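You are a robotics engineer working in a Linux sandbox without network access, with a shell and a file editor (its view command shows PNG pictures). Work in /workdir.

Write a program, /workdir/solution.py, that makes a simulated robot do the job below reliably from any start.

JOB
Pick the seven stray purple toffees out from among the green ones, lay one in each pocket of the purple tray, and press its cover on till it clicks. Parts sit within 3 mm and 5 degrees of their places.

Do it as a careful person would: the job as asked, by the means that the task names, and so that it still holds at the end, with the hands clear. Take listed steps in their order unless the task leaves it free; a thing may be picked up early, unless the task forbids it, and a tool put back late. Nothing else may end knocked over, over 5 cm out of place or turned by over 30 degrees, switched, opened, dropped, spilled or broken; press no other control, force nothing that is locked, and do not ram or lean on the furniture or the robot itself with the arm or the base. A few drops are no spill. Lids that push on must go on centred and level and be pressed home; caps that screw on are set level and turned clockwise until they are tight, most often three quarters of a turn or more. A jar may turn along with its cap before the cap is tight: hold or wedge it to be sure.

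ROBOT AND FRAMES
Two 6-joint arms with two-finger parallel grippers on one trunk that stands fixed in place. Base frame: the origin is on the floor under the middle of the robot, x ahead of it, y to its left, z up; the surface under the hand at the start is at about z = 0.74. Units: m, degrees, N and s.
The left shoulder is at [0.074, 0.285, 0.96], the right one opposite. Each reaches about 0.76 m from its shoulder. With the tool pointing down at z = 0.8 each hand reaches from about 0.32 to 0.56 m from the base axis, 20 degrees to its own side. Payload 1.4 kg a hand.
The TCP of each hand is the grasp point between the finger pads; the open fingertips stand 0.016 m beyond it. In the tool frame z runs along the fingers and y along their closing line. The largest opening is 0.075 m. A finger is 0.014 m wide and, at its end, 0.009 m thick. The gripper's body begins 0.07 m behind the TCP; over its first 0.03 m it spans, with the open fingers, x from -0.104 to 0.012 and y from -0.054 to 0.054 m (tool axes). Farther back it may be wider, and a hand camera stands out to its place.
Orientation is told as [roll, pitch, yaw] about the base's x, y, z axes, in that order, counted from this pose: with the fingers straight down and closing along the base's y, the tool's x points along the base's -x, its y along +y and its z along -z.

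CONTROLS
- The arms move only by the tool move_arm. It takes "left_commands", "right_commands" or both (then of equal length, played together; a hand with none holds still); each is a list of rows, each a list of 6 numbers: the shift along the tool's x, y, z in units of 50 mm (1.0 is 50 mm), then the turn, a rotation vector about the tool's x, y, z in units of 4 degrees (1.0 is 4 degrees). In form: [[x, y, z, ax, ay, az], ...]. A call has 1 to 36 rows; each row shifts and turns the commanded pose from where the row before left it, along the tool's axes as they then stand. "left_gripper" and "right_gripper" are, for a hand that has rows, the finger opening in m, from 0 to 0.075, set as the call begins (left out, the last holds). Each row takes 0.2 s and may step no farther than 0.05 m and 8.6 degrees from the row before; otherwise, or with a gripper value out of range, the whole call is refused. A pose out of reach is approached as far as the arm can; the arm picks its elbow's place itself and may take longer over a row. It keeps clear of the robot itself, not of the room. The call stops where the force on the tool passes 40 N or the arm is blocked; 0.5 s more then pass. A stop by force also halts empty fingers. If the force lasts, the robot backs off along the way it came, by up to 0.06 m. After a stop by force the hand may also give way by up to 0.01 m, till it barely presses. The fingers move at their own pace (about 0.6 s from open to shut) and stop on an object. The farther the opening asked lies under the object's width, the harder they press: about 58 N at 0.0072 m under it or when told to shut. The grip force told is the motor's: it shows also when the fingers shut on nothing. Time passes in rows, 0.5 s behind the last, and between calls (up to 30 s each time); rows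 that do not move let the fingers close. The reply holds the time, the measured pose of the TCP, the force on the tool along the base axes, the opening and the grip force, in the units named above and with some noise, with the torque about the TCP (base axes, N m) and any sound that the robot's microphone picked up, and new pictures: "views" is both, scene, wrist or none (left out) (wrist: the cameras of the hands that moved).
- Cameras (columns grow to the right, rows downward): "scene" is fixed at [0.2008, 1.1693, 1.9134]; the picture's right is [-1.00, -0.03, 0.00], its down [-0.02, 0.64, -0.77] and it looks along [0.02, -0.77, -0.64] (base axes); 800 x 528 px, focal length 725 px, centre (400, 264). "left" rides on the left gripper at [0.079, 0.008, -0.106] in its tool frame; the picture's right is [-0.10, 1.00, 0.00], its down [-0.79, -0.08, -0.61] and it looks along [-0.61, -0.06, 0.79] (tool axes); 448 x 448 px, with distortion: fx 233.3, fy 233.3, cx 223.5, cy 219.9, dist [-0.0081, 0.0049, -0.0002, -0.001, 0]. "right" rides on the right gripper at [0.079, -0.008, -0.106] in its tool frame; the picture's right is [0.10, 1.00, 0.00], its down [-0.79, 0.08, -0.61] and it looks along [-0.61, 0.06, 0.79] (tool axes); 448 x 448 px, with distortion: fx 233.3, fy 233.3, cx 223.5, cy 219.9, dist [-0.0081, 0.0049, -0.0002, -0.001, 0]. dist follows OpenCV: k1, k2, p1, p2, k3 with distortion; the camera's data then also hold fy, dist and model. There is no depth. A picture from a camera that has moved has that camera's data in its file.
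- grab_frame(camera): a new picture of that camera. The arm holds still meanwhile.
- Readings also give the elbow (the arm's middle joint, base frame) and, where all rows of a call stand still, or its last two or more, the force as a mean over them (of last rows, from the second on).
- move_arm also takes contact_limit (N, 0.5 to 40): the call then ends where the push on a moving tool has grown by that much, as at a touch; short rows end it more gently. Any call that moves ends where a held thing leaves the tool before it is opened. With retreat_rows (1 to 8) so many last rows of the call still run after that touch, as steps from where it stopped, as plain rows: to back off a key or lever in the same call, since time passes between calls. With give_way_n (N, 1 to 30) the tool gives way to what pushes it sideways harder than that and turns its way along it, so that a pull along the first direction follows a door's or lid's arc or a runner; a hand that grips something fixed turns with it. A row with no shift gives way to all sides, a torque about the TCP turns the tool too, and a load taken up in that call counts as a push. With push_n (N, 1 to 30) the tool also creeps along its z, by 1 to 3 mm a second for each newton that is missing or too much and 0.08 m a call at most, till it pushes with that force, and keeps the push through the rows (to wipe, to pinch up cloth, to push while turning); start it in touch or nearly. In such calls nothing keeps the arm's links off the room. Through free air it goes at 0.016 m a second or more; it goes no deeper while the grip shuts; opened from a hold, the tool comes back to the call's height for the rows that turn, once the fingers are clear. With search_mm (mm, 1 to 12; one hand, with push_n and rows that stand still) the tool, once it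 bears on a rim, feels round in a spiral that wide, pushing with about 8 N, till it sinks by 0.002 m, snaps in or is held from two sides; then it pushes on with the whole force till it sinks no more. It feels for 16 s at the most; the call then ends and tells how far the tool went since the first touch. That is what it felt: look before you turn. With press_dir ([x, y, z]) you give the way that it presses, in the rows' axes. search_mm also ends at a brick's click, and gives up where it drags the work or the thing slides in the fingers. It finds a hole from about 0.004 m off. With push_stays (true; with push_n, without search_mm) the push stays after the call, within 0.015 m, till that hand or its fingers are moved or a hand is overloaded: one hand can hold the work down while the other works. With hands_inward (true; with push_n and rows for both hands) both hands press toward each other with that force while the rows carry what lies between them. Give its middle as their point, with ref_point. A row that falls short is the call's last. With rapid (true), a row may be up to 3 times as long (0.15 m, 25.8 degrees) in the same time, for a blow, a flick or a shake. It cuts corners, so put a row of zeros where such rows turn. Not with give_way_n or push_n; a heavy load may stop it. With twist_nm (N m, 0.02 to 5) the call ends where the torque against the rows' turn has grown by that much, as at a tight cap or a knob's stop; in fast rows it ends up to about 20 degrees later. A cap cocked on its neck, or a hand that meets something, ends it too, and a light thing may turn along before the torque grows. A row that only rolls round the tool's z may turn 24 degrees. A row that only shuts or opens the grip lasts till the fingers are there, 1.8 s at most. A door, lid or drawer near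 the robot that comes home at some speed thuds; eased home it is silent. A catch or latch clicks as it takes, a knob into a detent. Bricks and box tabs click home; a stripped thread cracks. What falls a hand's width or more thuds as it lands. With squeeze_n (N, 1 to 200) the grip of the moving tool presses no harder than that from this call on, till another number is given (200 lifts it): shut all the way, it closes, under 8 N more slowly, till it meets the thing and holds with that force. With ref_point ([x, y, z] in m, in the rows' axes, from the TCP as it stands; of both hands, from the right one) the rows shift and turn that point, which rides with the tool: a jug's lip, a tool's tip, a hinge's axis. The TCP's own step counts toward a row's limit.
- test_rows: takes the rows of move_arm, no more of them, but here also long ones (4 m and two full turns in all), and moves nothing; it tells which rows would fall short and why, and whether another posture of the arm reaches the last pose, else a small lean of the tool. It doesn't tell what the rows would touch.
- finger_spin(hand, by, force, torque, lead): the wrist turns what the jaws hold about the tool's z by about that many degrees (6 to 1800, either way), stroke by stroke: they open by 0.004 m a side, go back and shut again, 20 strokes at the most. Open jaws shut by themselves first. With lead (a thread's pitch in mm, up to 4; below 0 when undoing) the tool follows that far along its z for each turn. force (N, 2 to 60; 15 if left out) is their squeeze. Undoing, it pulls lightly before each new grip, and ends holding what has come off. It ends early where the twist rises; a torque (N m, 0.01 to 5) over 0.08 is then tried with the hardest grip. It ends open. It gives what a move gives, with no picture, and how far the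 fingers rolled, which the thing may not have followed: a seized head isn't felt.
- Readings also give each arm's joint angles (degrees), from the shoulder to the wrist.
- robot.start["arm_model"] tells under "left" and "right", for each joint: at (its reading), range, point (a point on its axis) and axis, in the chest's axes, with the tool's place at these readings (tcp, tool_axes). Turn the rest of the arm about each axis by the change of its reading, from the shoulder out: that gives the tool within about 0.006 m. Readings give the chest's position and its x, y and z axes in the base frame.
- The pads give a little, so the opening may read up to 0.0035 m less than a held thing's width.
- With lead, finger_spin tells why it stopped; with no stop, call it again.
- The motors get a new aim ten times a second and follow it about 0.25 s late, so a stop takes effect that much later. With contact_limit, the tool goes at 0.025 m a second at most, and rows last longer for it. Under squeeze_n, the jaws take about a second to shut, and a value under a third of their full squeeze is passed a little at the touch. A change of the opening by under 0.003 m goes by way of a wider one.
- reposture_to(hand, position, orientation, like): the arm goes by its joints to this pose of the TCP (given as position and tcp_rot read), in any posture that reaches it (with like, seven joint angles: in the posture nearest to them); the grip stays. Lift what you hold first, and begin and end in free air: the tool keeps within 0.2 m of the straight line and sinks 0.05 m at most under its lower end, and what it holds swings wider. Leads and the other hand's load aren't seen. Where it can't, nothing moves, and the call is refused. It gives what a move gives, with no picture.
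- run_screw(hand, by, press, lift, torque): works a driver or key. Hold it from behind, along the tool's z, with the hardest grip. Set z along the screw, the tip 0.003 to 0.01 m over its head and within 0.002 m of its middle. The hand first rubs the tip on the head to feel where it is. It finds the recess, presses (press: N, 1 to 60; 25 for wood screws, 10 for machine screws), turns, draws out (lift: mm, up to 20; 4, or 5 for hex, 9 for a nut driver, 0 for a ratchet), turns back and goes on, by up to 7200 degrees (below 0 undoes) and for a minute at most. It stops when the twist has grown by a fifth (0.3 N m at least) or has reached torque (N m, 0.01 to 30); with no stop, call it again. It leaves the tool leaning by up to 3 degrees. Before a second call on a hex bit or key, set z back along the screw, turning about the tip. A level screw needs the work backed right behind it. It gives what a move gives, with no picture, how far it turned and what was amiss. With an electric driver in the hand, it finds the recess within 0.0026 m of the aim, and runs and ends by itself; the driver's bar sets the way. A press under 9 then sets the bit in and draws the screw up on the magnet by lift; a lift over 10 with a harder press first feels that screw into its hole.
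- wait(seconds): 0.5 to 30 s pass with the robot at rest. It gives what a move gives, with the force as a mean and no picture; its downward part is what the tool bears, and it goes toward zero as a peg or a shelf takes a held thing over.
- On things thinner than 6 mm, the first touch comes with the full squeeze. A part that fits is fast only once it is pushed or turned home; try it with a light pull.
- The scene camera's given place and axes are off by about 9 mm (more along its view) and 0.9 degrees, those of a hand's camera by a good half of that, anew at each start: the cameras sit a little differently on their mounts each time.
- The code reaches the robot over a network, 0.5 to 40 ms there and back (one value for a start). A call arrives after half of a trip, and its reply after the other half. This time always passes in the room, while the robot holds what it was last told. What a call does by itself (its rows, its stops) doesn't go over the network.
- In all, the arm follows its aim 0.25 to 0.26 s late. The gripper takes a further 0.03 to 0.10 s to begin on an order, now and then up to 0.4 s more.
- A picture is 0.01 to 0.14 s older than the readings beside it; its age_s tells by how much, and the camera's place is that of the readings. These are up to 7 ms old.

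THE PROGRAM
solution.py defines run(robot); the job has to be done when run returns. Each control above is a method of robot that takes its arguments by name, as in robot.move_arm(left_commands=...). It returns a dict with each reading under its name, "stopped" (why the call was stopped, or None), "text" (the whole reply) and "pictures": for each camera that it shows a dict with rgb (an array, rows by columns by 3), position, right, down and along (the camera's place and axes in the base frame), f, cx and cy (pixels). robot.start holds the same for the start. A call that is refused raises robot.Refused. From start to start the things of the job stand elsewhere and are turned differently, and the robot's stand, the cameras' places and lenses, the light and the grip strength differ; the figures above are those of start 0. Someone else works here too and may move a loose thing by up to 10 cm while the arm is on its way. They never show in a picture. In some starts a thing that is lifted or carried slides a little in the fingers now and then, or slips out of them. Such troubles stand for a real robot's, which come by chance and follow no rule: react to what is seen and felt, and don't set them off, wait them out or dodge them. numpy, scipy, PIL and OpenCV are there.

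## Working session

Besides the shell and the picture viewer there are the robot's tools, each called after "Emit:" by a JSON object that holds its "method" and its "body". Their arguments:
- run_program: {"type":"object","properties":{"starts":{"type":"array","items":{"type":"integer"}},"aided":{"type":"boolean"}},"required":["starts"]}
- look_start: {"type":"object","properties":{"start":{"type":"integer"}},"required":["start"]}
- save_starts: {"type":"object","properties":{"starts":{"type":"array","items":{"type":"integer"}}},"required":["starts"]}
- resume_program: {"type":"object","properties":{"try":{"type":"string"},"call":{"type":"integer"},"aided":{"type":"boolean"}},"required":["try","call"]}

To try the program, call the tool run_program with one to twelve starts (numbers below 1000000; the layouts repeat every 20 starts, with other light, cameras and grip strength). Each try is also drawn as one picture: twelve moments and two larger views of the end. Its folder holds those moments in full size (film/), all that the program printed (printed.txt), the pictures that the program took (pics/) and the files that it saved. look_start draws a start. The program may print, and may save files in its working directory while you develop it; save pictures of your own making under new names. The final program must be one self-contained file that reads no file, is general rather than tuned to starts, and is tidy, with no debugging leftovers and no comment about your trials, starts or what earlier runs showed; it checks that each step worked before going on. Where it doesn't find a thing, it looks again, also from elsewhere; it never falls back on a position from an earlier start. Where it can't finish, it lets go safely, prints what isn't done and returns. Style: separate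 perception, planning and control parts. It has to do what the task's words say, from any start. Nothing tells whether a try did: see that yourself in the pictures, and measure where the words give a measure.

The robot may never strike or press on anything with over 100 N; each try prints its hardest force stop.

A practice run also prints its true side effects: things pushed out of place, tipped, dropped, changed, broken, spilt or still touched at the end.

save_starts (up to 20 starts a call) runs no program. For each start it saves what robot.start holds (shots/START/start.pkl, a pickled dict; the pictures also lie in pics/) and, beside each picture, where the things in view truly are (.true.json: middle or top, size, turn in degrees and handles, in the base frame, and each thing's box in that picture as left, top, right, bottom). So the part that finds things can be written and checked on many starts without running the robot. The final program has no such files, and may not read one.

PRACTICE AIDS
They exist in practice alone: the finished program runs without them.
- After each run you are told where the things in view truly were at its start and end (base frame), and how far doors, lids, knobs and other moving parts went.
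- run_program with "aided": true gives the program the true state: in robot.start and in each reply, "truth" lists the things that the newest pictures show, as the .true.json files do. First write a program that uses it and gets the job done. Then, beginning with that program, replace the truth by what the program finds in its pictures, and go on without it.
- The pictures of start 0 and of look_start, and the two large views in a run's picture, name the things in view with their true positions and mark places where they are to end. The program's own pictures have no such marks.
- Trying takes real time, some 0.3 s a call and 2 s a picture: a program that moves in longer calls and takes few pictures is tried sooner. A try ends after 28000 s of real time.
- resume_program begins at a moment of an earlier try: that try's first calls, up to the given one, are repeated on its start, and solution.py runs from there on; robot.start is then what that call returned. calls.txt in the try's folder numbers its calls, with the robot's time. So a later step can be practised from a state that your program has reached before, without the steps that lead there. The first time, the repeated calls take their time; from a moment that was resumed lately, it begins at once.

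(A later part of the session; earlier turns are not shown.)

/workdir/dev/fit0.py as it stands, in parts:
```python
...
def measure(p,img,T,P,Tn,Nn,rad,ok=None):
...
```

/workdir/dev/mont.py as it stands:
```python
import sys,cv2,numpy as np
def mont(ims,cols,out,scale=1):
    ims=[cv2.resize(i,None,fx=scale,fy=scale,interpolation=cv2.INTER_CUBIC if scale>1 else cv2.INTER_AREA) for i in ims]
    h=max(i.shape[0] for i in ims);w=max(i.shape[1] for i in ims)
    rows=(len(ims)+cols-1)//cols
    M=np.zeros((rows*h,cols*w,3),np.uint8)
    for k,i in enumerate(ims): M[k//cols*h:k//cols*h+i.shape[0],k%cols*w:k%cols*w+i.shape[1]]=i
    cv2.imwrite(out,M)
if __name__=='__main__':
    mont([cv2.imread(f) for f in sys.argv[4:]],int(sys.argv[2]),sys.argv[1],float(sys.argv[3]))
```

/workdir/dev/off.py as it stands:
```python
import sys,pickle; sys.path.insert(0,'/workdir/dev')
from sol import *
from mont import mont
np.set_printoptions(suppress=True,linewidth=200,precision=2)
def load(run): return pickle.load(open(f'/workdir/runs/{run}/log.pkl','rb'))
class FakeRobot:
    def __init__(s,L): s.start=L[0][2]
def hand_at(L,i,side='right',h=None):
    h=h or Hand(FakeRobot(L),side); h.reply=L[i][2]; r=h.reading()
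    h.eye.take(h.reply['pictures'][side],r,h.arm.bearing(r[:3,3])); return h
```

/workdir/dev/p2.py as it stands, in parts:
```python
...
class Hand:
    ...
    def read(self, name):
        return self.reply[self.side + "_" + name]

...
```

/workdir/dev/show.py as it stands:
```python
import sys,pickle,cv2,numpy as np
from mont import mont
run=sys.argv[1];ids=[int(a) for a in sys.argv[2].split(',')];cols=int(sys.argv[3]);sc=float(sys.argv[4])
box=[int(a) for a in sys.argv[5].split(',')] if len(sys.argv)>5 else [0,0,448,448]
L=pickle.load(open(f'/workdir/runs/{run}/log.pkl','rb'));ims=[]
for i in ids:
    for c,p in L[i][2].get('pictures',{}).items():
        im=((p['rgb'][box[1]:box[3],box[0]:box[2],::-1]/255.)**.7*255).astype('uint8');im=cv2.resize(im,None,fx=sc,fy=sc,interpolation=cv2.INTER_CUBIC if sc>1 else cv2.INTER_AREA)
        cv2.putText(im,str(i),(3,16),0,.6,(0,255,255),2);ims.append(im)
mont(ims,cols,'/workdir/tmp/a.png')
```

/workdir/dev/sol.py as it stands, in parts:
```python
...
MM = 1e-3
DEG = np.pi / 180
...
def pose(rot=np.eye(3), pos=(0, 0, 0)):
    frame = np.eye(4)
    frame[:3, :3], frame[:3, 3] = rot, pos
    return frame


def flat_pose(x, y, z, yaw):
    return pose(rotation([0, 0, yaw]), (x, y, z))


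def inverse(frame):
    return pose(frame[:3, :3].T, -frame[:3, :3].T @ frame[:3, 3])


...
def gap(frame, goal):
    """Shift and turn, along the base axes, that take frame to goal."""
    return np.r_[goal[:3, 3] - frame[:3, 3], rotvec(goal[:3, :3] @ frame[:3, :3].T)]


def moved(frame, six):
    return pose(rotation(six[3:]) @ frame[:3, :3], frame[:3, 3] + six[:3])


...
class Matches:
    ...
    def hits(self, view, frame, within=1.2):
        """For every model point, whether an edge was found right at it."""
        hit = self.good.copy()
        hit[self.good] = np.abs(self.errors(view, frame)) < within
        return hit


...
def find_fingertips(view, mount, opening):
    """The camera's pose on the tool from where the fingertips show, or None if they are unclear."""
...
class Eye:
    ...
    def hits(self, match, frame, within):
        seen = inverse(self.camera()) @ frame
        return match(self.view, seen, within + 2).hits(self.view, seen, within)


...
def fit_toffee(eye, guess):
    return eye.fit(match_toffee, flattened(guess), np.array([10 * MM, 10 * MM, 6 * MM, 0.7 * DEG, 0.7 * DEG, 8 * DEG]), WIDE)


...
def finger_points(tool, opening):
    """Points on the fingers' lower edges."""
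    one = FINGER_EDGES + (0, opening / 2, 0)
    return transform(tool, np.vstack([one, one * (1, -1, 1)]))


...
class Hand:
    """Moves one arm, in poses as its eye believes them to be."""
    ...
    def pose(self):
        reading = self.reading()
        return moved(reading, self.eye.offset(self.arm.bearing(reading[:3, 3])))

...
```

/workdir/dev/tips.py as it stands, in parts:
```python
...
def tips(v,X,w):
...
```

Emit:
{"method": "run_program", "body": {"starts": [3,6,0,7]}}

```text
start 3: the program ran to its end; ended at 397 s after 205 calls; force stops 0; side effects: none; picture: runs/015_start3/film.png
truly, at the start (base frame, m): tasting tray middle [0.241, -0.348, 0.747], turned -88.0 degrees; purple toffee middle [0.252, 0.051, 0.752], turned 175.0 degrees; purple toffee middle [0.255, -0.096, 0.752], turned 171.0 degrees; purple toffee middle [0.344, 0.096, 0.752], turned -8.0 degrees; purple toffee middle [0.334, -0.004, 0.752], turned 137.0 degrees; purple toffee middle [0.346, -0.141, 0.752], turned -80.0 degrees; purple toffee middle [0.413, 0.055, 0.752], turned 12.0 degrees; purple toffee middle [0.435, -0.057, 0.752], turned -174.0 degrees; tray cover middle [0.511, -0.36, 0.765], turned 128.0 degrees; green toffee middle [0.273, -0.049, 0.752], turned -103.0 degrees; green toffee middle [0.256, 0.0, 0.752], turned 80.0 degrees; green toffee middle [0.346, -0.088, 0.752], turned -84.0 degrees; green toffee middle [0.356, -0.052, 0.752], turned 96.0 degrees; low sweet bin middle [0.344, -0.024, 0.765], turned -87.0 degrees; green toffee middle [0.267, -0.159, 0.752], turned 102.0 degrees; green toffee middle [0.327, 0.048, 0.752], turned -93.0 degrees
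truly, at the end (base frame, m): tasting tray middle [0.241, -0.348, 0.747], turned -88.0 degrees; purple toffee middle [0.281, -0.301, 0.754], turned 91.0 degrees; purple toffee middle [0.279, -0.39, 0.754], turned 93.0 degrees; purple toffee middle [0.354, 0.098, 0.752], turned -8.0 degrees; purple toffee middle [0.33, -0.002, 0.752], turned 137.0 degrees; purple toffee middle [0.279, -0.347, 0.754], turned -88.0 degrees; purple toffee middle [0.206, -0.415, 0.754], turned 92.0 degrees; tray cover middle [0.511, -0.36, 0.765], turned 128.0 degrees; low sweet bin middle [0.344, -0.024, 0.765], turned -87.0 degrees; green toffee middle [0.356, -0.051, 0.752], turned 96.0 degrees; green toffee middle [0.327, 0.048, 0.752], turned -93.0 degrees; green toffee middle [0.273, -0.049, 0.752], turned -103.0 degrees; green toffee middle [0.256, 0.0, 0.752], turned 80.0 degrees; green toffee middle [0.346, -0.088, 0.752], turned -84.0 degrees; green toffee middle [0.412, 0.002, 0.752], turned -74.0 degrees; green toffee middle [0.264, 0.107, 0.752], turned -86.0 degrees
Trying again: the grip missed
Trying again: a toffee is gone
Trying again: the hand won't settle
Trying again: the pocket is out of reach
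Trying again: the pocket is out of reach
Trying again: the pocket is out of reach
Trying again: the fingers met something
Trying again: the pocket is out of reach
Trying again: the tray has moved
Trying again: the tray has moved
Not done: 2 pockets lack a toffee, and the cover is off.

start 6: the program ran to its end; ended at 587 s after 338 calls; force stops 0; side effects: none; picture: runs/015_start6/film.png
truly, at the start (base frame, m): tasting tray middle [0.239, -0.283, 0.747], turned -95.0 degrees; purple toffee middle [0.318, 0.151, 0.752], turned 163.0 degrees; purple toffee middle [0.289, 0.007, 0.752], turned 159.0 degrees; purple toffee middle [0.417, 0.176, 0.752], turned -20.0 degrees; purple toffee middle [0.386, 0.08, 0.752], turned 125.0 degrees; purple toffee middle [0.368, -0.057, 0.752], turned -92.0 degrees; purple toffee middle [0.476, 0.12, 0.752], turned 0.0 degrees; purple toffee middle [0.473, 0.006, 0.752], turned 174.0 degrees; tray cover middle [0.464, -0.334, 0.765], turned 172.0 degrees; stand post middle [0.293, 0.375, 0.795], turned -90.0 degrees; lollipop sign middle [0.385, 0.34, 0.807], turned -90.0 degrees; stand post middle [0.293, 0.305, 0.795], turned -90.0 degrees; parts holder middle [0.338, 0.34, 0.75], turned -90.0 degrees; stand base middle [0.318, 0.565, 0.753], turned -90.0 degrees; green toffee middle [0.342, 0.203, 0.752], turned -98.0 degrees; stand shelf middle [0.193, 0.565, 0.749], turned -90.0 degrees
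truly, at the end (base frame, m): tasting tray middle [0.239, -0.283, 0.747], turned -95.0 degrees; purple toffee middle [0.274, -0.287, 0.754], turned -95.0 degrees; purple toffee middle [0.288, 0.002, 0.752], turned 160.0 degrees; purple toffee middle [0.416, 0.171, 0.752], turned -20.0 degrees; purple toffee middle [0.277, -0.237, 0.757], turned 85.0 degrees; purple toffee middle [0.364, -0.062, 0.752], turned -98.0 degrees; purple toffee middle [0.463, 0.003, 0.752], turned 36.0 degrees; purple toffee middle [0.271, -0.33, 0.754], turned -96.0 degrees; tray cover middle [0.464, -0.334, 0.765], turned 172.0 degrees; green toffee middle [0.287, -0.062, 0.752], turned 90.0 degrees; lollipop sign middle [0.385, 0.34, 0.807], turned -90.0 degrees; stand post middle [0.293, 0.305, 0.795], turned -90.0 degrees; parts holder middle [0.338, 0.34, 0.75], turned -90.0 degrees; green toffee middle [0.45, -0.093, 0.752], turned -103.0 degrees; green toffee middle [0.379, -0.01, 0.752], turned -96.0 degrees; green toffee middle [0.461, -0.054, 0.752], turned 89.0 degrees
Trying again: a toffee won't go into its pocket
Trying again: a toffee won't go into its pocket
Trying again: a toffee won't go into its pocket
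Trying again: a toffee won't go into its pocket
Trying again: a toffee won't go into its pocket
Trying again: a toffee won't go into its pocket
Trying again: a toffee is gone
Trying again: the pocket is out of reach
Trying again: the pocket is out of reach
Trying again: the pocket is out of reach
Trying again: a toffee is gone
Trying again: a toffee is gone
Not done: 5 pockets lack a toffee, and the cover is off.

start 0: the program ran to its end; ended at 586 s after 320 calls; force stops 0; side effects: none; picture: runs/015_start0/film.png
truly, at the start (base frame, m): tasting tray middle [0.266, -0.291, 0.747], turned -78.0 degrees; purple toffee middle [0.201, 0.111, 0.752], turned -176.0 degrees; purple toffee middle [0.226, -0.034, 0.752], turned 180.0 degrees; purple toffee middle [0.285, 0.169, 0.752], turned 1.0 degrees; purple toffee middle [0.29, 0.069, 0.752], turned 146.0 degrees; purple toffee middle [0.323, -0.065, 0.752], turned -71.0 degrees; purple toffee middle [0.36, 0.139, 0.752], turned 21.0 degrees; purple toffee middle [0.398, 0.032, 0.752], turned -165.0 degrees; tray cover middle [0.484, -0.272, 0.765], turned -82.0 degrees; green toffee middle [0.236, 0.015, 0.752], turned -94.0 degrees; green toffee middle [0.319, 0.025, 0.752], turned 105.0 degrees; green toffee middle [0.315, -0.012, 0.752], turned -75.0 degrees; low sweet bin middle [0.303, 0.051, 0.765], turned -78.0 degrees; green toffee middle [0.212, 0.061, 0.752], turned 89.0 degrees; green toffee middle [0.276, 0.119, 0.752], turned -84.0 degrees; green toffee middle [0.367, 0.086, 0.752], turned -65.0 degrees
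truly, at the end (base frame, m): tasting tray middle [0.266, -0.291, 0.747], turned -78.0 degrees; purple toffee middle [0.243, -0.363, 0.754], turned 102.0 degrees; purple toffee middle [0.219, -0.233, 0.754], turned 103.0 degrees; purple toffee middle [0.247, -0.045, 0.752], turned 87.0 degrees; purple toffee middle [0.294, -0.24, 0.754], turned 101.0 degrees; purple toffee middle [0.228, -0.276, 0.754], turned -78.0 degrees; purple toffee middle [0.353, 0.139, 0.752], turned 21.0 degrees; purple toffee middle [0.236, -0.32, 0.754], turned 101.0 degrees; tray cover middle [0.484, -0.272, 0.765], turned -82.0 degrees; green toffee middle [0.359, 0.193, 0.752], turned 103.0 degrees; green toffee middle [0.367, 0.086, 0.752], turned -65.0 degrees; green toffee middle [0.276, 0.119, 0.752], turned -84.0 degrees; low sweet bin middle [0.303, 0.051, 0.765], turned -78.0 degrees; green toffee middle [0.319, 0.025, 0.752], turned 105.0 degrees; green toffee middle [0.204, 0.168, 0.752], turned -77.0 degrees; stand post middle [0.293, 0.305, 0.795], turned -90.0 degrees
Trying again: the fingers met something
Trying again: the grip missed
Trying again: the hand won't settle
Trying again: the hand won't settle
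Trying again: the hand won't settle
Trying again: a toffee won't go into its pocket
Trying again: a toffee won't go into its pocket
Trying again: a toffee won't go into its pocket
Not done: 2 pockets lack a toffee, and the cover is off.

start 7: the program ran to its end; ended at 249 s after 128 calls; force stops 0; side effects: none; picture: runs/015_start7/film.png
truly, at the start (base frame, m): tasting tray middle [0.335, -0.53, 0.747], turned -64.0 degrees; purple toffee middle [0.24, -0.134, 0.752], turned 172.0 degrees; purple toffee middle [0.235, -0.281, 0.752], turned 168.0 degrees; purple toffee middle [0.334, -0.094, 0.752], turned -11.0 degrees; purple toffee middle [0.319, -0.193, 0.752], turned 134.0 degrees; purple toffee middle [0.322, -0.331, 0.752], turned -83.0 degrees; purple toffee middle [0.401, -0.139, 0.752], turned 9.0 degrees; purple toffee middle [0.417, -0.252, 0.752], turned -177.0 degrees; tray cover middle [0.602, -0.401, 0.765], turned -100.0 degrees; stand post middle [0.343, 0.055, 0.795], turned -90.0 degrees; green toffee middle [0.255, -0.079, 0.752], turned -89.0 degrees; green toffee middle [0.315, -0.141, 0.752], turned -96.0 degrees; green toffee middle [0.242, -0.344, 0.752], turned 99.0 degrees; stand post middle [0.343, 0.125, 0.795], turned -90.0 degrees; green toffee middle [0.408, -0.349, 0.752], turned -94.0 degrees; green toffee middle [0.241, -0.185, 0.752], turned 77.0 degrees
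truly, at the end (base frame, m): tasting tray middle [0.335, -0.529, 0.747], turned -64.0 degrees; purple toffee middle [0.243, -0.134, 0.752], turned 171.0 degrees; purple toffee middle [0.294, -0.524, 0.754], turned 116.0 degrees; purple toffee middle [0.338, -0.094, 0.752], turned -11.0 degrees; purple toffee middle [0.323, -0.2, 0.752], turned 131.0 degrees; purple toffee middle [0.313, -0.562, 0.754], turned -64.0 degrees; purple toffee middle [0.332, -0.602, 0.754], turned 116.0 degrees; purple toffee middle [0.414, -0.253, 0.752], turned -177.0 degrees; tray cover middle [0.602, -0.401, 0.765], turned -100.0 degrees; low sweet bin middle [0.328, -0.214, 0.765], turned -90.0 degrees; green toffee middle [0.338, -0.244, 0.752], turned 96.0 degrees; green toffee middle [0.315, -0.141, 0.752], turned -96.0 degrees; green toffee middle [0.255, -0.235, 0.752], turned -106.0 degrees; green toffee middle [0.326, -0.278, 0.752], turned -87.0 degrees; green toffee middle [0.241, -0.185, 0.752], turned 77.0 degrees; green toffee middle [0.397, -0.192, 0.752], turned -77.0 degrees
Trying again: the grip missed
Trying again: the grip missed
Trying again: the grip missed
Trying again: the grip missed
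Trying again: the grip missed
Trying again: the grip missed
Not done: 4 pockets lack a toffee, and the cover is off.
```

```bash
cd /workdir; cat > dev/tr.sh <<'E'
#!/bin/bash
# tr.sh RUN from to : compact trace between call numbers
awk -v a=$2 -v b=$3 '/^[0-9]/{on=($1>=a&&$1<=b)} on' /workdir/runs/$1/trace.txt | sed -E 's/fill_tray>|move_on>|<genexpr>>|close_tray>|>follow|>swing|fill_pocket>//g; s/ +/ /g; s/\[ /[/g; s/ \]/]/g; s/ F\[[^]]*\]/&/' | cut -c1-${4:-170}
E
chmod +x dev/tr.sh; dev/tr.sh 015_start7 0 200 | grep -v "level\|toffees\|bin score\|pocket [0-9]" | sed -n 1,130p
```

```text
1 4.4 inspect_tray>locate_tray>look_at>work_with l [0.278, 0.4006, 0.9802] [0.5, 0.5, 0.0] F[-2.5, -0.8, -2.6] w0.0749 g0.1 
2 7.0 inspect_tray>locate_tray>look_at>work_with>calibrate r [0.4387, -0.1996, 0.9419] [0.4, -20.2, 0.1] F[-0.7, -0.3, 0.4] w0.0749 g0.1 
 # mount [80.39 -11.37 -103.35]
3 8.0 inspect_tray>locate_tray>look_at>work_with>calibrate r [0.4397, -0.2494, 0.9389] [-0.4, -24.5, 10.0] F[-0.3, 0.3, -0.3] w0.0749 g0.0 
 # mount [80.35 -11.36 -103.29]
4 10.1 inspect_tray>locate_tray>look_at r [0.3267, -0.3304, 0.9196] [0.1, 14.6, -7.3] F[1.4, 1.0, -0.5] w0.0035 g0.1 
5 13.4 inspect_tray>look_at r [0.3772, -0.5565, 0.8618] [-1.3, 9.3, -40.4] F[-2.2, 1.5, -0.1] w0.0035 g0.2 
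 # ['unclear', 'empty', 'empty', 'empty', 'empty', 'empty', 'empty']
6 14.6 inspect_tray>look_at r [0.3648, -0.5371, 0.8996] [-1.7, -0.1, -39.1] F[6.3, -3.8, 0.4] w0.0035 g0.0 
 # ['unclear', 'empty', 'empty', 'empty', 'empty', 'empty', 'empty']
7 15.7 inspect_tray>look_at r [0.3499, -0.5255, 0.8835] [-1.4, -10.6, -39.0] F[3.5, -2.4, 0.0] w0.0035 g0.1 
 # ['unclear', 'empty', 'empty', 'empty', 'empty', 'empty', 'empty']
8 18.5 survey>locate_bin>look_at r [0.3587, -0.2581, 0.9245] [-0.7, -1.3, 7.4] F[2.6, 0.0, 0.6] w0.0035 g0.0 
9 22.7 survey>look_at r [0.3191, -0.1424, 0.9172] [-0.9, -0.9, 30.4] F[2.3, 1.5, 1.1] w0.0035 g0.0 
10 24.6 survey>look_at r [0.3521, -0.2895, 0.9155] [-1.1, -0.4, 1.5] F[2.4, 0.2, 0.9] w0.0035 g0.2 
11 26.3 survey>look_at r [0.2614, -0.2861, 0.916] [-1.0, -0.5, 2.9] F[4.0, 0.2, 1.2] w0.0035 g0.1 
 # NEXT [233.63 -279.77 752.07] 165.16
12 28.0 plan>examine>look_at r [0.2537, -0.2716, 0.8427] [-1.0, -1.2, 6.7] F[0.0, 0.2, 2.0] w0.0035 g0.0 
 # plan 139 (0, np.float64(6.9), 0.042, array([0., 0., 0.]), np.float64(0.0045))
13 32.1 pick r [0.2345, -0.2729, 0.8318] [-1.3, -7.0, 75.0] F[2.8, 0.8, -0.7] w0.0415 g0.1 
 # toffee [231.86 -282.97 755.1] 165.37 0.97
14 33.0 pick>go r [0.2348, -0.2748, 0.7952] [-1.6, -7.3, 75.4] F[-0.1, -0.3, 1.4] w0.0415 g0.0 
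 # toffee [231.39 -284.02 754.71] 165.16 0.89
 # steer [-1.2 -0.9 -7.11 0.28 0.46 -0.03]
15 33.9 pick>steer>nudge r [0.2325, -0.2755, 0.7874] [-0.7, -7.4, 75.2] F[0.2, 0.9, 1.1] w0.0415 g0.0 
 # toffee [231.38 -284. 754.38] 165.03 0.92
 # steer [1.11 -0.18 0.37 -0.04 -0.37 -0.08]
16 35.2 pick>nudge r [0.2356, -0.2759, 0.77] [-1.0, -7.5, 75.2] F[-1.9, 0.1, 2.0] w0.0415 g0.1 
 # toffee [231.71 -284.57 754.27] 165.04 0.92
 # steer [-1.67 -0.35 0.65 -0.07 -0.06 -0.03]
17 37.7 pick>grip r [0.2342, -0.2753, 0.7695] [-1.0, -7.5, 75.4] F[0.2, -0.2, 0.1] w0.0303 g18.2 
 # toffee [231.51 -284.68 754.55] 165.39 0.86
 # grip [-0.34 -9.78 12.87] planned [0. -8.61 14.32]
18 39.1 pick>rise r [0.2314, -0.2756, 0.8336] [-0.7, -7.3, 75.4] F[1.0, 0.1, -2.6] w0.0303 g18.1 
 # held 0.96 0.85 0.85
19 41.9 put_in_pocket r [0.3022, -0.5233, 0.8326] [-0.9, -7.5, 23.6] F[-1.5, 2.9, -0.2] w0.0303 g18.2 
 # held 0.91 0.81 0.79
20 43.0 put_in_pocket>go r [0.2999, -0.5278, 0.7959] [-1.2, -7.1, 23.6] F[3.8, -2.4, -0.1] w0.0303 g17.9 
 # held 0.91 0.81 0.79
21 44.0 put_in_pocket>nudge r [0.2981, -0.5288, 0.7808] [-1.0, -6.9, 23.5] F[1.6, -0.3, 0.8] w0.0303 g18.6 
 # held 0.91 0.81 0.77
 # steer [-0.71 -0.79 0.2 0.02 -0.06 -0.06]
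22 45.2 put_in_pocket>nudge r [0.2979, -0.5286, 0.7723] [-1.0, -6.9, 23.4] F[-0.3, 0.3, 3.3] w0.0303 g18.6 
 # held 0.91 0.81 0.77
 # sunk [0.59 -0.52 2.1 0.59 -0.52 2.16 0.59 -0.52 2.1 0.59 -0.52 2.16]
23 46.6 put_in_pocket>release>grip r [0.2975, -0.528, 0.7725] [-0.8, -6.9, 23.3] F[0.8, 0.3, 1.0] w0.037 g0.0 
24 47.9 put_in_pocket>release>rise r [0.295, -0.5272, 0.8314] [-0.5, -6.7, 23.2] F[1.1, -0.7, -1.1] w0.037 g0.0 
25 51.0 inspect_tray>look_at r [0.3825, -0.564, 0.8633] [-1.3, 8.6, -40.4] F[-2.7, 0.7, 0.5] w0.0027 g0.1 
 # ['unclear', 'filled', 'empty', 'empty', 'empty', 'empty', 'empty']
26 52.1 inspect_tray>look_at r [0.3652, -0.5375, 0.9031] [-1.5, -0.7, -39.0] F[3.8, -2.8, 1.0] w0.0027 g0.0 
 # ['unclear', 'filled', 'empty', 'empty', 'empty', 'empty', 'empty']
27 53.1 inspect_tray>look_at r [0.351, -0.526, 0.884] [-1.6, -10.8, -38.7] F[4.5, -4.3, 0.1] w0.0027 g0.0 
 # ['unclear', 'filled', 'empty', 'empty', 'empty', 'empty', 'empty']
 # NEXT [245.35 -134.57 754.21] 169.23
28 57.1 plan>examine>look_at r [0.255, -0.1186, 0.844] [-1.3, -0.6, 41.6] F[3.6, 3.3, 0.2] w0.0027 g0.2 
 # plan 173 (0, np.float64(10.9), 0.042, array([0., 0., 0.]), np.float64(0.0036))
29 60.4 pick r [0.2337, -0.1457, 0.8323] [-0.5, -6.6, 79.0] F[1.6, 1.7, 1.1] w0.0416 g0.0 
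 # toffee [236.75 -131.55 754.35] 169.43 0.97
30 61.3 pick>go r [0.2349, -0.1465, 0.7969] [-1.1, -7.4, 79.3] F[-0.4, 0.3, 1.4] w0.0416 g0.1 
 # toffee [236.96 -133.21 753.88] 169.02 0.92
 # steer [-1.06 -2.8 -7.72 -0.04 0.55 -0.13]
31 62.1 pick>steer>nudge r [0.2324, -0.1513, 0.7882] [-0.3, -6.6, 79.0] F[-1.3, -0.9, 0.1] w0.0416 g0.1 
 # toffee [237.09 -133.58 753.84] 169.07 0.92
 # steer [1.58 1.63 0.94 0.6 -0.37 0.11]
32 63.3 pick>nudge r [0.2352, -0.1486, 0.7722] [-0.5, -7.5, 79.3] F[0.1, 0.9, 1.3] w0.0416 g0.0 
 # toffee [236.76 -133.63 753.31] 168.97 0.86
 # steer [-1.58 -1.12 -0.6 -0.25 -0.01 -0.25]
33 65.6 pick>grip r [0.2347, -0.1483, 0.7764] [-0.2, -7.8, 79.3] F[-1.2, -0.9, -0.6] w0.0002 g0.0 stopped in row 1 (right hand): the held thing left the tool; the command
34 66.9 recover>rise r [0.2347, -0.1489, 0.8361] [-0.2, -7.7, 79.3] F[0.2, 0.3, -0.5] w0.0002 g0.0 
35 71.2 inspect_tray>look_at r [0.3789, -0.552, 0.8672] [-0.4, 4.7, -39.3] F[0.1, 0.4, 0.8] w0.0043 g0.0 
 # ['unclear', 'filled', 'empty', 'empty', 'empty', 'empty', 'empty']
36 72.4 inspect_tray>look_at r [0.3636, -0.5381, 0.9] [-1.1, -0.3, -39.0] F[3.0, -3.0, 1.3] w0.0043 g0.0 
 # ['unclear', 'filled', 'empty', 'empty', 'empty', 'empty', 'empty']
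37 73.4 inspect_tray>look_at r [0.3502, -0.526, 0.8826] [-1.2, -10.7, -38.8] F[4.0, -2.7, 1.0] w0.0043 g0.1 
 # ['unclear', 'filled', 'empty', 'empty', 'empty', 'empty', 'empty']
38 76.5 survey>locate_bin>look_at r [0.283, -0.2594, 0.9253] [-0.7, -1.6, 10.2] F[4.5, 0.8, 1.5] w0.0043 g0.0 
39 80.1 survey>look_at r [0.3167, -0.1487, 0.9155] [-0.7, -1.4, 29.8] F[1.9, 1.0, -0.5] w0.0043 g0.0 
 # NEXT [317.45 -332.38 750.39] 94.23
40 82.4 plan>examine>look_at r [0.3374, -0.3285, 0.8411] [-0.5, -1.1, -7.0] F[4.7, 0.4, -0.5] w0.0043 g0.1 
 # plan 29 (0, np.float64(26.9), 0.037, array([8., -0., -0.]), np.float64(0.0011))
41 85.8 pick r [0.3148, -0.3298, 0.8308] [-8.8, 14.1, 3.2] F[-5.4, -0.7, 0.1] w0.0369 g0.0 
 # toffee [320.66 -332.97 750.55] 94.81 0.97
42 86.8 pick>go r [0.3153, -0.3312, 0.7919] [-8.9, 14.2, 4.3] F[-1.2, -0.9, 2.7] w0.0369 g0.1 
 # toffee [319.9 -333.28 751.01] 94.65 0.92
 # steer [-2.94 -1.16 -6.03 -0.24 0.45 0.13]
43 87.6 pick>steer>nudge r [0.3124, -0.331, 0.7856] [-8.9, 14.6, 4.5] F[3.4, -0.4, -0.8] w0.0369 g0.1 
 # toffee [320.05 -332.7 751.43] 94.64 0.94
 # steer [0.11 -0.78 0.69 -0.21 0.05 -0.08]
44 88.8 pick>nudge r [0.3121, -0.3322, 0.7694] [-8.9, 14.6, 4.4] F[-0.4, -0.6, 1.2] w0.0369 g0.1 
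 # toffee [319.32 -333.45 751.4] 94.37 0.94
 # steer [-0.31 -0.29 -0.14 -0.21 0.06 -0.26]
45 89.6 pick>grip r [0.3111, -0.3319, 0.7683] [-8.9, 15.0, 4.4] F[-1.1, -0.7, -0.1] w0.0341 g0.0 
46 90.5 pick>nudge r [0.3121, -0.3349, 0.7683] [-1.7, 14.6, 4.2] F[-0.1, 0.6, -0.1] w0.0341 g0.2 
47 92.5 pick>grip r [0.3117, -0.3362, 0.7683] [-1.7, 14.6, 3.9] F[-0.5, -0.3, -0.7] w0.03 g18.5 
 # toffee [319.49 -335.5 751.23] 94.76 0.92
 # grip [-0.01 8. 13.92] planned [-0. 7.41 14.77]
48 93.8 pick>rise r [0.3109, -0.3359, 0.8312] [-1.7, 15.0, 4.0] F[0.5, -0.4, -2.3] w0.03 g18.8 
 # held 0.98 0.85 0.84
49 96.2 put_in_pocket r [0.3056, -0.5717, 0.8337] [-1.5, 14.2, 22.8] F[5.9, -3.1, -1.1] w0.03 g18.7 
 # held 0.9 0.82 0.73
50 97.2 put_in_pocket>go r [0.3048, -0.5743, 0.797] [-3.2, 14.5, 22.6] F[-0.5, -0.3, 1.2] w0.03 g18.9 
 # held 0.89 0.83 0.71
51 98.2 put_in_pocket>nudge r [0.3013, -0.5739, 0.7838] [-3.0, 15.6, 22.8] F[0.3, 0.3, 0.8] w0.03 g18.6 
 # held 0.9 0.85 0.71
 # steer [0.84 -0.33 -0.49 -0.35 -0.46 -0.15]
52 99.5 put_in_pocket>nudge r [0.3026, -0.5748, 0.7737] [-3.6, 15.4, 22.4] F[-0.2, 0.3, 0.2] w0.03 g18.6 
 # held 0.9 0.85 0.7
 # sunk [-0.73 -0.07 1.32 -0.55 -0.07 1.42 -0.73 -0.16 1.27 -0.55 -0.16 1.36]
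53 100.9 put_in_pocket>release>grip r [0.3042, -0.5773, 0.7741] [-4.5, 15.4, 22.3] F[0.8, -0.1, 0.8] w0.0365 g0.1 
54 102.2 put_in_pocket>release>rise r [0.2997, -0.5745, 0.8308] [-3.4, 16.0, 22.5] F[1.3, -1.4, -1.1] w0.0365 g0.1 
55 104.8 inspect_tray>look_at r [0.3866, -0.5618, 0.863] [-1.9, 7.3, -39.5] F[2.2, -1.2, 0.4] w0.0038 g0.0 
 # ['unclear', 'filled', 'filled', 'empty', 'empty', 'empty', 'empty']
56 106.0 inspect_tray>look_at r [0.3626, -0.5405, 0.9006] [-1.3, -0.7, -39.3] F[4.8, -3.8, 1.1] w0.0038 g0.1 
 # ['unclear', 'filled', 'filled', 'empty', 'empty', 'empty', 'empty']
57 107.0 inspect_tray>look_at r [0.3501, -0.5264, 0.882] [-1.2, -10.7, -38.8] F[4.3, -3.4, 0.6] w0.0038 g0.1 
 # ['unclear', 'filled', 'filled', 'empty', 'empty', 'empty', 'empty']
 # NEXT [313.79 -190.62 752.47] 130.93
58 110.4 plan>examine>look_at r [0.3281, -0.1766, 0.8425] [-0.8, -1.2, 23.2] F[3.9, 2.2, -1.2] w0.0038 g0.1 
 # plan 17 (0, np.float64(6.4), 0.042, array([0., 0., 0.]), np.float64(0.0042))
59 112.8 pick r [0.3148, -0.1909, 0.8319] [-1.0, -8.5, 41.2] F[2.2, 1.2, 0.3] w0.0419 g0.0 
 # toffee [315.73 -191.5 752.83] 131.04 0.92
60 113.8 pick>go r [0.3168, -0.1916, 0.7948] [-1.2, -9.0, 41.3] F[-0.7, 0.5, 2.5] w0.0419 g0.0 
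 # toffee [315.42 -192.51 752.] 130.96 0.92
 # steer [-2.43 -1.82 -7.41 -0.05 0.53 -0.16]
61 114.5 pick>steer>nudge r [0.3129, -0.1936, 0.7868] [-0.7, -8.2, 41.0] F[-3.9, -0.6, 0.3] w0.0419 g0.0 
 # toffee [315.32 -192.83 752.03] 130.96 0.94
 # steer [1.37 -0.14 0.62 0.11 -0.4 0.05]
62 115.7 pick>nudge r [0.3151, -0.1943, 0.7709] [-0.9, -8.9, 40.9] F[-3.2, -1.2, 2.4] w0.0419 g0.0 
 # toffee [315.43 -193.24 751.88] 130.9 0.92
 # steer [-0.72 0.15 -0.63 -0.2 0.26 0.13]
```

```bash
cd /workdir; cat > dev/grips.py <<'E'
import sys,pickle,numpy as np
for run in sys.argv[1:]:
    L=pickle.load(open(f'/workdir/runs/{run}/log.pkl','rb'))
    tr=open(f'/workdir/runs/{run}/trace.txt').read().split('\n')
    idx={int(l.split()[0]):k for k,l in enumerate(tr) if l[:1].isdigit()}
    for i,(n,k,r,who) in enumerate(L):
        if k.get('squeeze_n')==20:
            h='left' if 'left_commands' in k else 'right';p=L[i-1][2]
            j=idx[i]-1
            while '# toffee [' not in tr[j]: j-=1
            g=[l for l in tr[idx[i]:idx[i]+6] if '# grip' in l]
            print(run[4:],i,h[0],np.round(p[h+'_position'],3),np.round(p[h+'_tcp_rot'],0),'dz %.1f'%(1e3*(r[h+'_position'][2]-p[h+'_position'][2])),'w',r[h+'_width'],'g',r[h+'_grasp_force'],'tz',tr[j].split(']')[0].split()[-1],g[0][9:40] if g else '', (r['stopped'] or '')[30:60])
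E
python3 dev/grips.py 015_start7 015_start3 015_start0 015_start6; python3 dev/show.py 015_start7 16,17,32,33 2 3 110,100,340,290
```

```text
start7 17 r [ 0.236 -0.276  0.77 ] [-1. -8. 75.] dz -0.5 w 0.0303 g 18.2 tz 754.27  [-0.34 -9.78 12.87] planned [  
start7 33 r [ 0.235 -0.149  0.772] [-0. -8. 79.] dz 4.2 w 0.0002 g 0.0 tz 753.31   the held thing left the tool;
start7 47 r [ 0.312 -0.335  0.768] [-2. 15.  4.] dz 0.0 w 0.03 g 18.5 tz 751.4  [-0.01  8.   13.92] planned [- 
start7 63 r [ 0.315 -0.194  0.771] [-1. -9. 41.] dz 5.8 w 0.0001 g 11.1 tz 751.88   the held thing left the tool;
start7 75 r [ 0.327 -0.109  0.77 ] [-2. -8. 76.] dz 5.4 w 0.0048 g 0.1 tz 754.61   the held thing left the tool;
start7 88 r [ 0.414 -0.261  0.773] [-1.  7. 90.] dz 4.1 w 0.0084 g 0.0 tz 755.15   the held thing left the tool;
start7 99 r [ 0.402 -0.128  0.77 ] [  1.  10. -84.] dz -0.8 w 0.0304 g 17.4 tz 752.35  [-0.17  7.93 13.3 ] planned [- 
start7 115 r [ 0.238 -0.149  0.772] [-0. -7. 80.] dz 4.6 w 0.0047 g 0.1 tz 753.32   the held thing left the tool;
start7 127 r [ 0.318 -0.199  0.771] [-1. -8. 40.] dz 5.5 w 0.0 g 0.1 tz 752.68   the held thing left the tool;
start3 13 r [ 0.255 -0.109  0.766] [ 5. -6. 78.] dz -0.5 w 0.0306 g 16.7 tz 749.62  [-0.2  -2.45 13.05] planned [  
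start3 45 r [ 0.333 -0.154  0.771] [ 0. 16.  7.] dz -0.3 w 0.0303 g 17.1 tz 756.74  [-0.04 10.03 11.32] planned [- 
start3 59 r [0.256 0.021 0.769] [ 4. -4. 82.] dz -1.4 w 0.0304 g 16.2 tz 749.9  [-0.21 11.73 13.67] planned [- 
start3 77 r [ 0.334 -0.019  0.769] [ 2. -3. 44.] dz 5.5 w 0.0002 g 0.5 tz 750.67  
start3 103 l [0.406 0.065 0.767] [ -2.  10. -77.] dz -0.4 w 0.0306 g 16.8 tz 751.44  [ 0.33  7.54 12.61] planned [- 
start3 117 r [ 0.271 -0.105  0.774] [ -3.  20. -16.] dz -0.9 w 0.0303 g 16.6 tz 774.45  [-0.04 -0.99 12.87] planned [  
start3 132 r [ 0.33 -0.02  0.77] [ 2. -3. 44.] dz -2.7 w 0.0302 g 15.7 tz 749.97  [-0.27  7.18 13.46] planned [- 
start3 154 r [ 0.438 -0.062  0.763] [ -6.  14. -89.] dz 0.5 w 0.0301 g 16.7 tz 744.51  [-0.3   4.84 13.53] planned [- 
start3 190 r [ 0.331 -0.02   0.768] [ 2. -4. 44.] dz -2.1 w 0.0306 g 16.5 tz 749.64  [-0.18  1.06 12.99] planned [- 
start0 14 r [ 0.229 -0.05   0.771] [ 4. 15. 92.] dz -0.1 w 0.0305 g 16.6 tz 755.32  [  0.29 -10.3   11.82] planned 
start0 37 l [ 0.331 -0.066  0.771] [  -0.   -7. -163.] dz 0.2 w 0.0302 g 16.2 tz 753.34  [-0.01 -7.9  13.  ] planned [- 
start0 51 r [ 0.24  -0.054  0.77 ] [ 3. 10. 90.] dz 0.2 w 0.0301 g 15.8 tz 752.52  [ 0.31 -8.26 13.85] planned [- 
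start0 97 r [0.292 0.061 0.772] [ 3. -6. 58.] dz -2.0 w 0.0301 g 16.6 tz 751.22  [-0.3   2.26 11.98] planned [- 
start0 114 r [0.403 0.022 0.768] [  3.   5. 107.] dz 1.7 w 0.0303 g 17.0 tz 750.47  [ 0.26 -3.5  12.74] planned [- 
start0 131 l [0.287 0.178 0.773] [  0.  11. -92.] dz 6.0 w 0.0078 g 0.0 tz 753.54  the held thing left the tool; 
start0 166 r [0.218 0.085 0.772] [ 3. -0. 93.] dz -1.3 w 0.0306 g 16.4 tz 751.96  [  0.27 -16.18  11.02] planned 
start0 187 l [0.288 0.173 0.772] [  0.  11. -92.] dz 0.0 w 0.0295 g 16.7 tz 754.14  [ 0.23  4.01 13.95] planned [- 
start0 260 r [0.353 0.148 0.773] [ -2.  16. -67.] dz -5.0 w 0.0306 g 16.1 tz 755.89  [-0.36 13.44  9.43] planned [- 
start6 17 r [0.277 0.001 0.764] [ 0.  2. 70.] dz 0.5 w 0.0304 g 17.0 tz 749.75  [-0.54 18.82  8.22] planned [- 
start6 102 r [ 0.343 -0.05   0.764] [ 3.  7. -2.] dz -0.3 w 0.0305 g 18.4 tz 748.99  [-0.15 15.67  9.23] planned [- 
start6 169 r [0.388 0.09  0.774] [  1. -12.  35.] dz -0.9 w 0.0308 g 16.6 tz 751.47  [-0.13 -8.62 13.18] planned [  
start6 188 r [ 0.466 -0.006  0.77 ] [-3. -1. 84.] dz 2.6 w 0.0302 g 19.5 tz 753.53  [-0.21 16.76 11.67] planned [- 
start6 211 l [0.321 0.162 0.768] [   0.   -9. -107.] dz -0.3 w 0.0305 g 18.0 tz 750.86  [ -0.57 -18.88  14.64] planned 
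start6 229 l [0.37  0.074 0.769] [-1. -8. -9.] dz -1.2 w 0.0303 g 18.8 tz 751.13  [ 0.14  7.18 12.1 ] planned [- 
start6 245 r [0.455 0.017 0.773] [  4.   1. -68.] dz 0.9 w 0.0301 g 17.4 tz 754.92  [-0.57  6.27 14.76] planned [- 
start6 275 l [0.472 0.123 0.768] [  1.   9. -90.] dz -0.4 w 0.0304 g 17.6 tz 753.1  [ 0.44  8.95 13.05] planned [- 
start6 293 l [0.365 0.073 0.77 ] [-1. -8. -9.] dz -0.9 w 0.0302 g 17.2 tz 752.29  [ 0.13 10.95 13.87] planned [- 
start6 307 r [0.47  0.004 0.774] [ -4.   0. 128.] dz -2.6 w 0.0306 g 17.8 tz 754.85  [  0.21 -12.3   11.72] planned 
```

View /workdir/tmp/a.png

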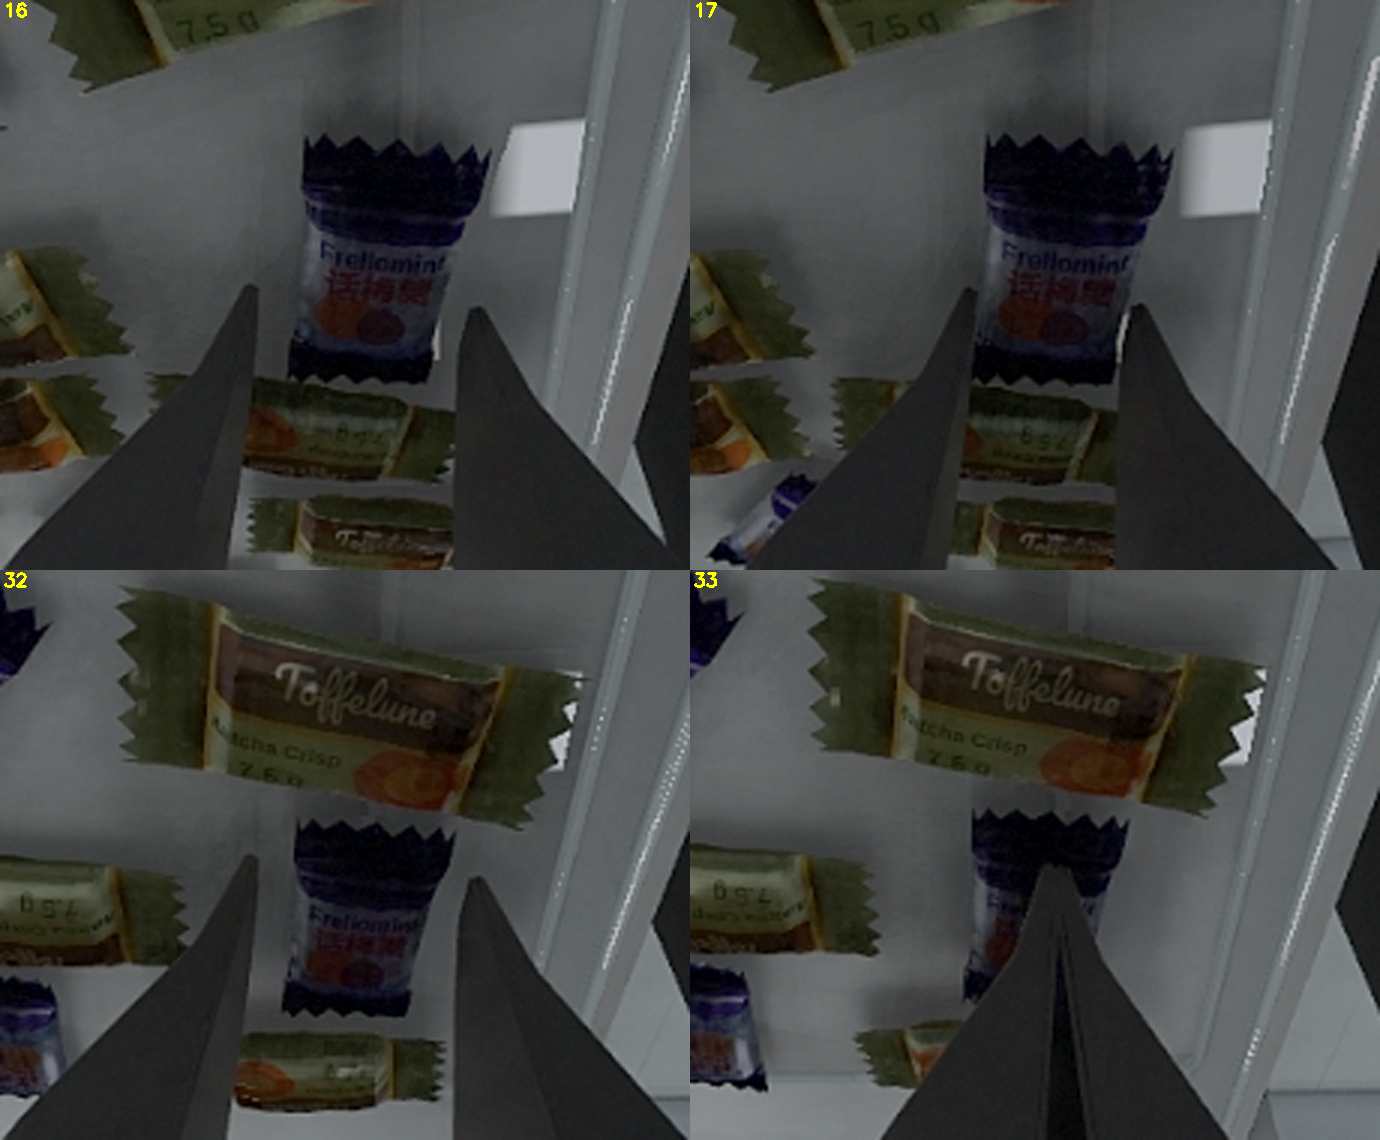

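```bash
cd /workdir/dev
cat >> off.py <<'E'
import sol,re
def mount_of(L,side):
    h=Hand(FakeRobot(L),side);ms=[]
    for i,(n,k,r,who) in enumerate(L):
        if 'calibrate' in who and side+'_commands' in k:
            hand_at(L,i,side,h);m=find_fingertips(h.eye.view,h.eye.mount,h.read('width'))
            if m is not None: ms.append(m)
    if ms: h.eye.mount=moved(ms[-2],gap(ms[-2],ms[-1])/2)
    return h
def trace_of(run):
    out={};cur=0
    for l in open(f'/workdir/runs/{run}/trace.txt'):
        if l[:1].isdigit(): cur=int(l.split()[0]);out[cur]=[]
        else: out.setdefault(cur,[]).append(l.strip()[2:])
    return out
def nums(s): return [float(x) for x in re.findall(r'-?\d+\.?\d*(?:e-?\d+)?',s)]
def error_at(L,T,i,side):
    for j in range(i,0,-1):
        if side+'_commands' in L[j][1]:
            for l in T.get(j,[])[::-1]:
                if l.startswith('level') and l.endswith('True'): return np.array(nums(l)[-3:])*[DEG,DEG,MM]
    return np.zeros(3)
E
cat > an22.py <<'E'
from off import *
for run in ('015_start7','015_start3','015_start0','015_start6'):
    L=load(run);T=trace_of(run);H={s:mount_of(L,s) for s in ('left','right')}
    print(run,[H[s].eye.mount[:3,3]/MM for s in H])
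    for i,(n,k,r,who) in enumerate(L):
        if k.get('squeeze_n')==20:
            s='left' if 'left_commands' in k else 'right';h=H[s];h.eye.error=error_at(L,T,i,s)
            j=i-1
            while not any(l.startswith('toffee [') for l in T[j]): j-=1
            t=nums([l for l in T[j] if l.startswith('toffee [')][-1]);t=flat_pose(*np.array(t[:3])*MM,t[3]*DEG);o=[]
            for m in (j,i):
                hand_at(L,m,s,h);f=fit_toffee(h.eye,t);tips=finger_points(inverse(f.pose)@h.pose(),h.read('width'))
                o+=['tip %.1f hits %.2f z %.1f'%(tips[:,2].min()/MM+8,f.hits.mean(),f.pose[2,3]/MM)]
            lean=np.arcsin((inverse(f.pose)@h.pose())[2,0])/DEG
            print(i,s[0],o,'lean %.0f'%lean,'along %.0f'%((inverse(h.pose())@f.pose)[0,3]/MM),'OK' if r[s+'_width']>.02 else 'CAM',r[s+'_width'])
E
python3 an22.py
```

```text
015_start7 [array([  80.  ,    7.65, -106.55]), array([  80.37,  -11.36, -103.32])]
17 r ['tip 4.6 hits 0.92 z 754.3', 'tip 3.8 hits 0.86 z 754.6'] lean -8 along 11 OK 0.0303
33 r ['tip 6.1 hits 0.86 z 753.3', 'tip 10.6 hits 0.58 z 753.0'] lean -8 along -13 CAM 0.0002
47 r ['tip 2.2 hits 0.94 z 751.4', 'tip 4.4 hits 0.92 z 751.2'] lean 14 along -11 OK 0.03
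63 r ['tip 5.9 hits 0.92 z 751.9', 'tip 11.1 hits 0.69 z 752.6'] lean -8 along 6 CAM 0.0001
75 r ['tip 5.1 hits 0.86 z 754.6', 'tip 10.5 hits 0.58 z 754.8'] lean -8 along -16 CAM 0.0048
88 r ['tip 3.0 hits 0.92 z 755.1', 'tip 11.9 hits 0.50 z 753.2'] lean 6 along -8 CAM 0.0084
99 r ['tip 5.9 hits 0.92 z 752.3', 'tip 4.3 hits 0.89 z 753.3'] lean 10 along -10 OK 0.0304
115 r ['tip 5.7 hits 0.89 z 753.3', 'tip 10.5 hits 0.53 z 753.3'] lean -8 along -14 CAM 0.0047
127 r ['tip 5.8 hits 0.89 z 752.7', 'tip 11.0 hits 0.69 z 753.2'] lean -8 along 1 CAM 0.0
015_start3 [array([  80.82,    6.02, -105.27]), array([  79.67,   -5.06, -113.51])]
13 r ['tip 4.3 hits 0.89 z 749.6', 'tip 4.0 hits 0.86 z 749.4'] lean -9 along 4 OK 0.0306
45 r ['tip 1.8 hits 0.94 z 756.8', 'tip 2.3 hits 0.89 z 755.9'] lean 10 along -12 OK 0.0303
59 r ['tip 6.5 hits 0.89 z 749.9', 'tip 4.6 hits 0.86 z 750.3'] lean -8 along -10 OK 0.0304
77 r ['tip 6.0 hits 0.89 z 750.7', 'tip 12.5 hits 0.78 z 749.7'] lean -9 along 7 CAM 0.0002
103 l ['tip 4.6 hits 0.89 z 751.4', 'tip 3.5 hits 0.89 z 752.0'] lean 10 along -10 OK 0.0306
117 r ['tip 4.4 hits 0.86 z 774.4', 'tip 3.6 hits 0.92 z 774.4'] lean 15 along -2 OK 0.0303
132 r ['tip 6.8 hits 0.89 z 750.0', 'tip 4.3 hits 0.86 z 749.7'] lean -8 along -5 OK 0.0302
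154 r ['tip 0.0 hits 0.81 z 744.7', 'tip 4.3 hits 0.92 z 748.3'] lean 14 along -8 OK 0.0301
190 r ['tip 5.9 hits 0.89 z 749.7', 'tip 4.1 hits 0.86 z 749.5'] lean -8 along 1 OK 0.0306
015_start0 [array([  73.46,   11.14, -109.38]), array([  78.09,   -5.2 , -106.02])]
14 r ['tip 2.4 hits 0.92 z 755.3', 'tip 2.5 hits 0.92 z 755.0'] lean 15 along -13 OK 0.0305
37 l ['tip 2.7 hits 0.92 z 753.3', 'tip 4.0 hits 0.92 z 753.6'] lean -8 along -6 OK 0.0302
51 r ['tip 4.8 hits 0.86 z 752.6', 'tip 4.8 hits 0.81 z 752.7'] lean 9 along -10 OK 0.0301
97 r ['tip 5.2 hits 0.92 z 751.2', 'tip 3.1 hits 0.86 z 751.5'] lean -8 along -1 OK 0.0301
114 r ['tip 1.9 hits 0.89 z 750.5', 'tip 4.1 hits 0.92 z 753.1'] lean 5 along -5 OK 0.0303
131 l ['tip 6.8 hits 0.78 z 753.5', 'tip 11.3 hits 0.56 z 755.0'] lean 12 along -17 CAM 0.0078
166 r ['tip 4.8 hits 0.89 z 752.0', 'tip 2.8 hits 0.89 z 752.8'] lean -0 along -16 OK 0.0306
187 l ['tip 5.1 hits 0.89 z 754.1', 'tip 4.8 hits 0.92 z 754.3'] lean 10 along -6 OK 0.0295
260 r ['tip 5.1 hits 0.86 z 755.9', 'tip 0.2 hits 0.83 z 755.8'] lean 15 along -15 OK 0.0306
015_start6 [array([  78.96,   13.71, -107.71]), array([  76.04,   -3.19, -108.96])]
17 r ['tip 1.3 hits 0.92 z 749.7', 'tip -0.8 hits 0.86 z 751.6'] lean 5 along -20 OK 0.0304
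102 r ['tip 1.3 hits 0.89 z 749.0', 'tip 0.1 hits 0.83 z 750.4'] lean 9 along -17 OK 0.0305
169 r ['tip 5.3 hits 0.83 z 751.4', 'tip 4.3 hits 0.86 z 751.6'] lean -9 along 11 OK 0.0308
188 r ['tip 0.3 hits 0.92 z 753.5', 'tip 3.6 hits 0.89 z 755.0'] lean 0 along -17 OK 0.0302
211 l ['tip 5.0 hits 0.89 z 750.9', 'tip 5.7 hits 0.92 z 749.9'] lean -9 along -16 OK 0.0305
229 l ['tip 4.6 hits 0.92 z 751.1', 'tip 3.2 hits 0.89 z 751.4'] lean -9 along -5 OK 0.0303
245 r ['tip 2.0 hits 0.92 z 755.0', 'tip 6.4 hits 0.86 z 753.8'] lean -1 along -6 OK 0.0301
275 l ['tip 3.9 hits 0.83 z 753.0', 'tip 4.0 hits 0.86 z 752.7'] lean 10 along -11 OK 0.0304
293 l ['tip 5.7 hits 0.89 z 752.3', 'tip 4.9 hits 0.86 z 752.3'] lean -8 along -9 OK 0.0302
307 r ['tip 6.5 hits 0.92 z 754.9', 'tip 3.5 hits 0.94 z 755.3'] lean -0 along -12 OK 0.0306
```

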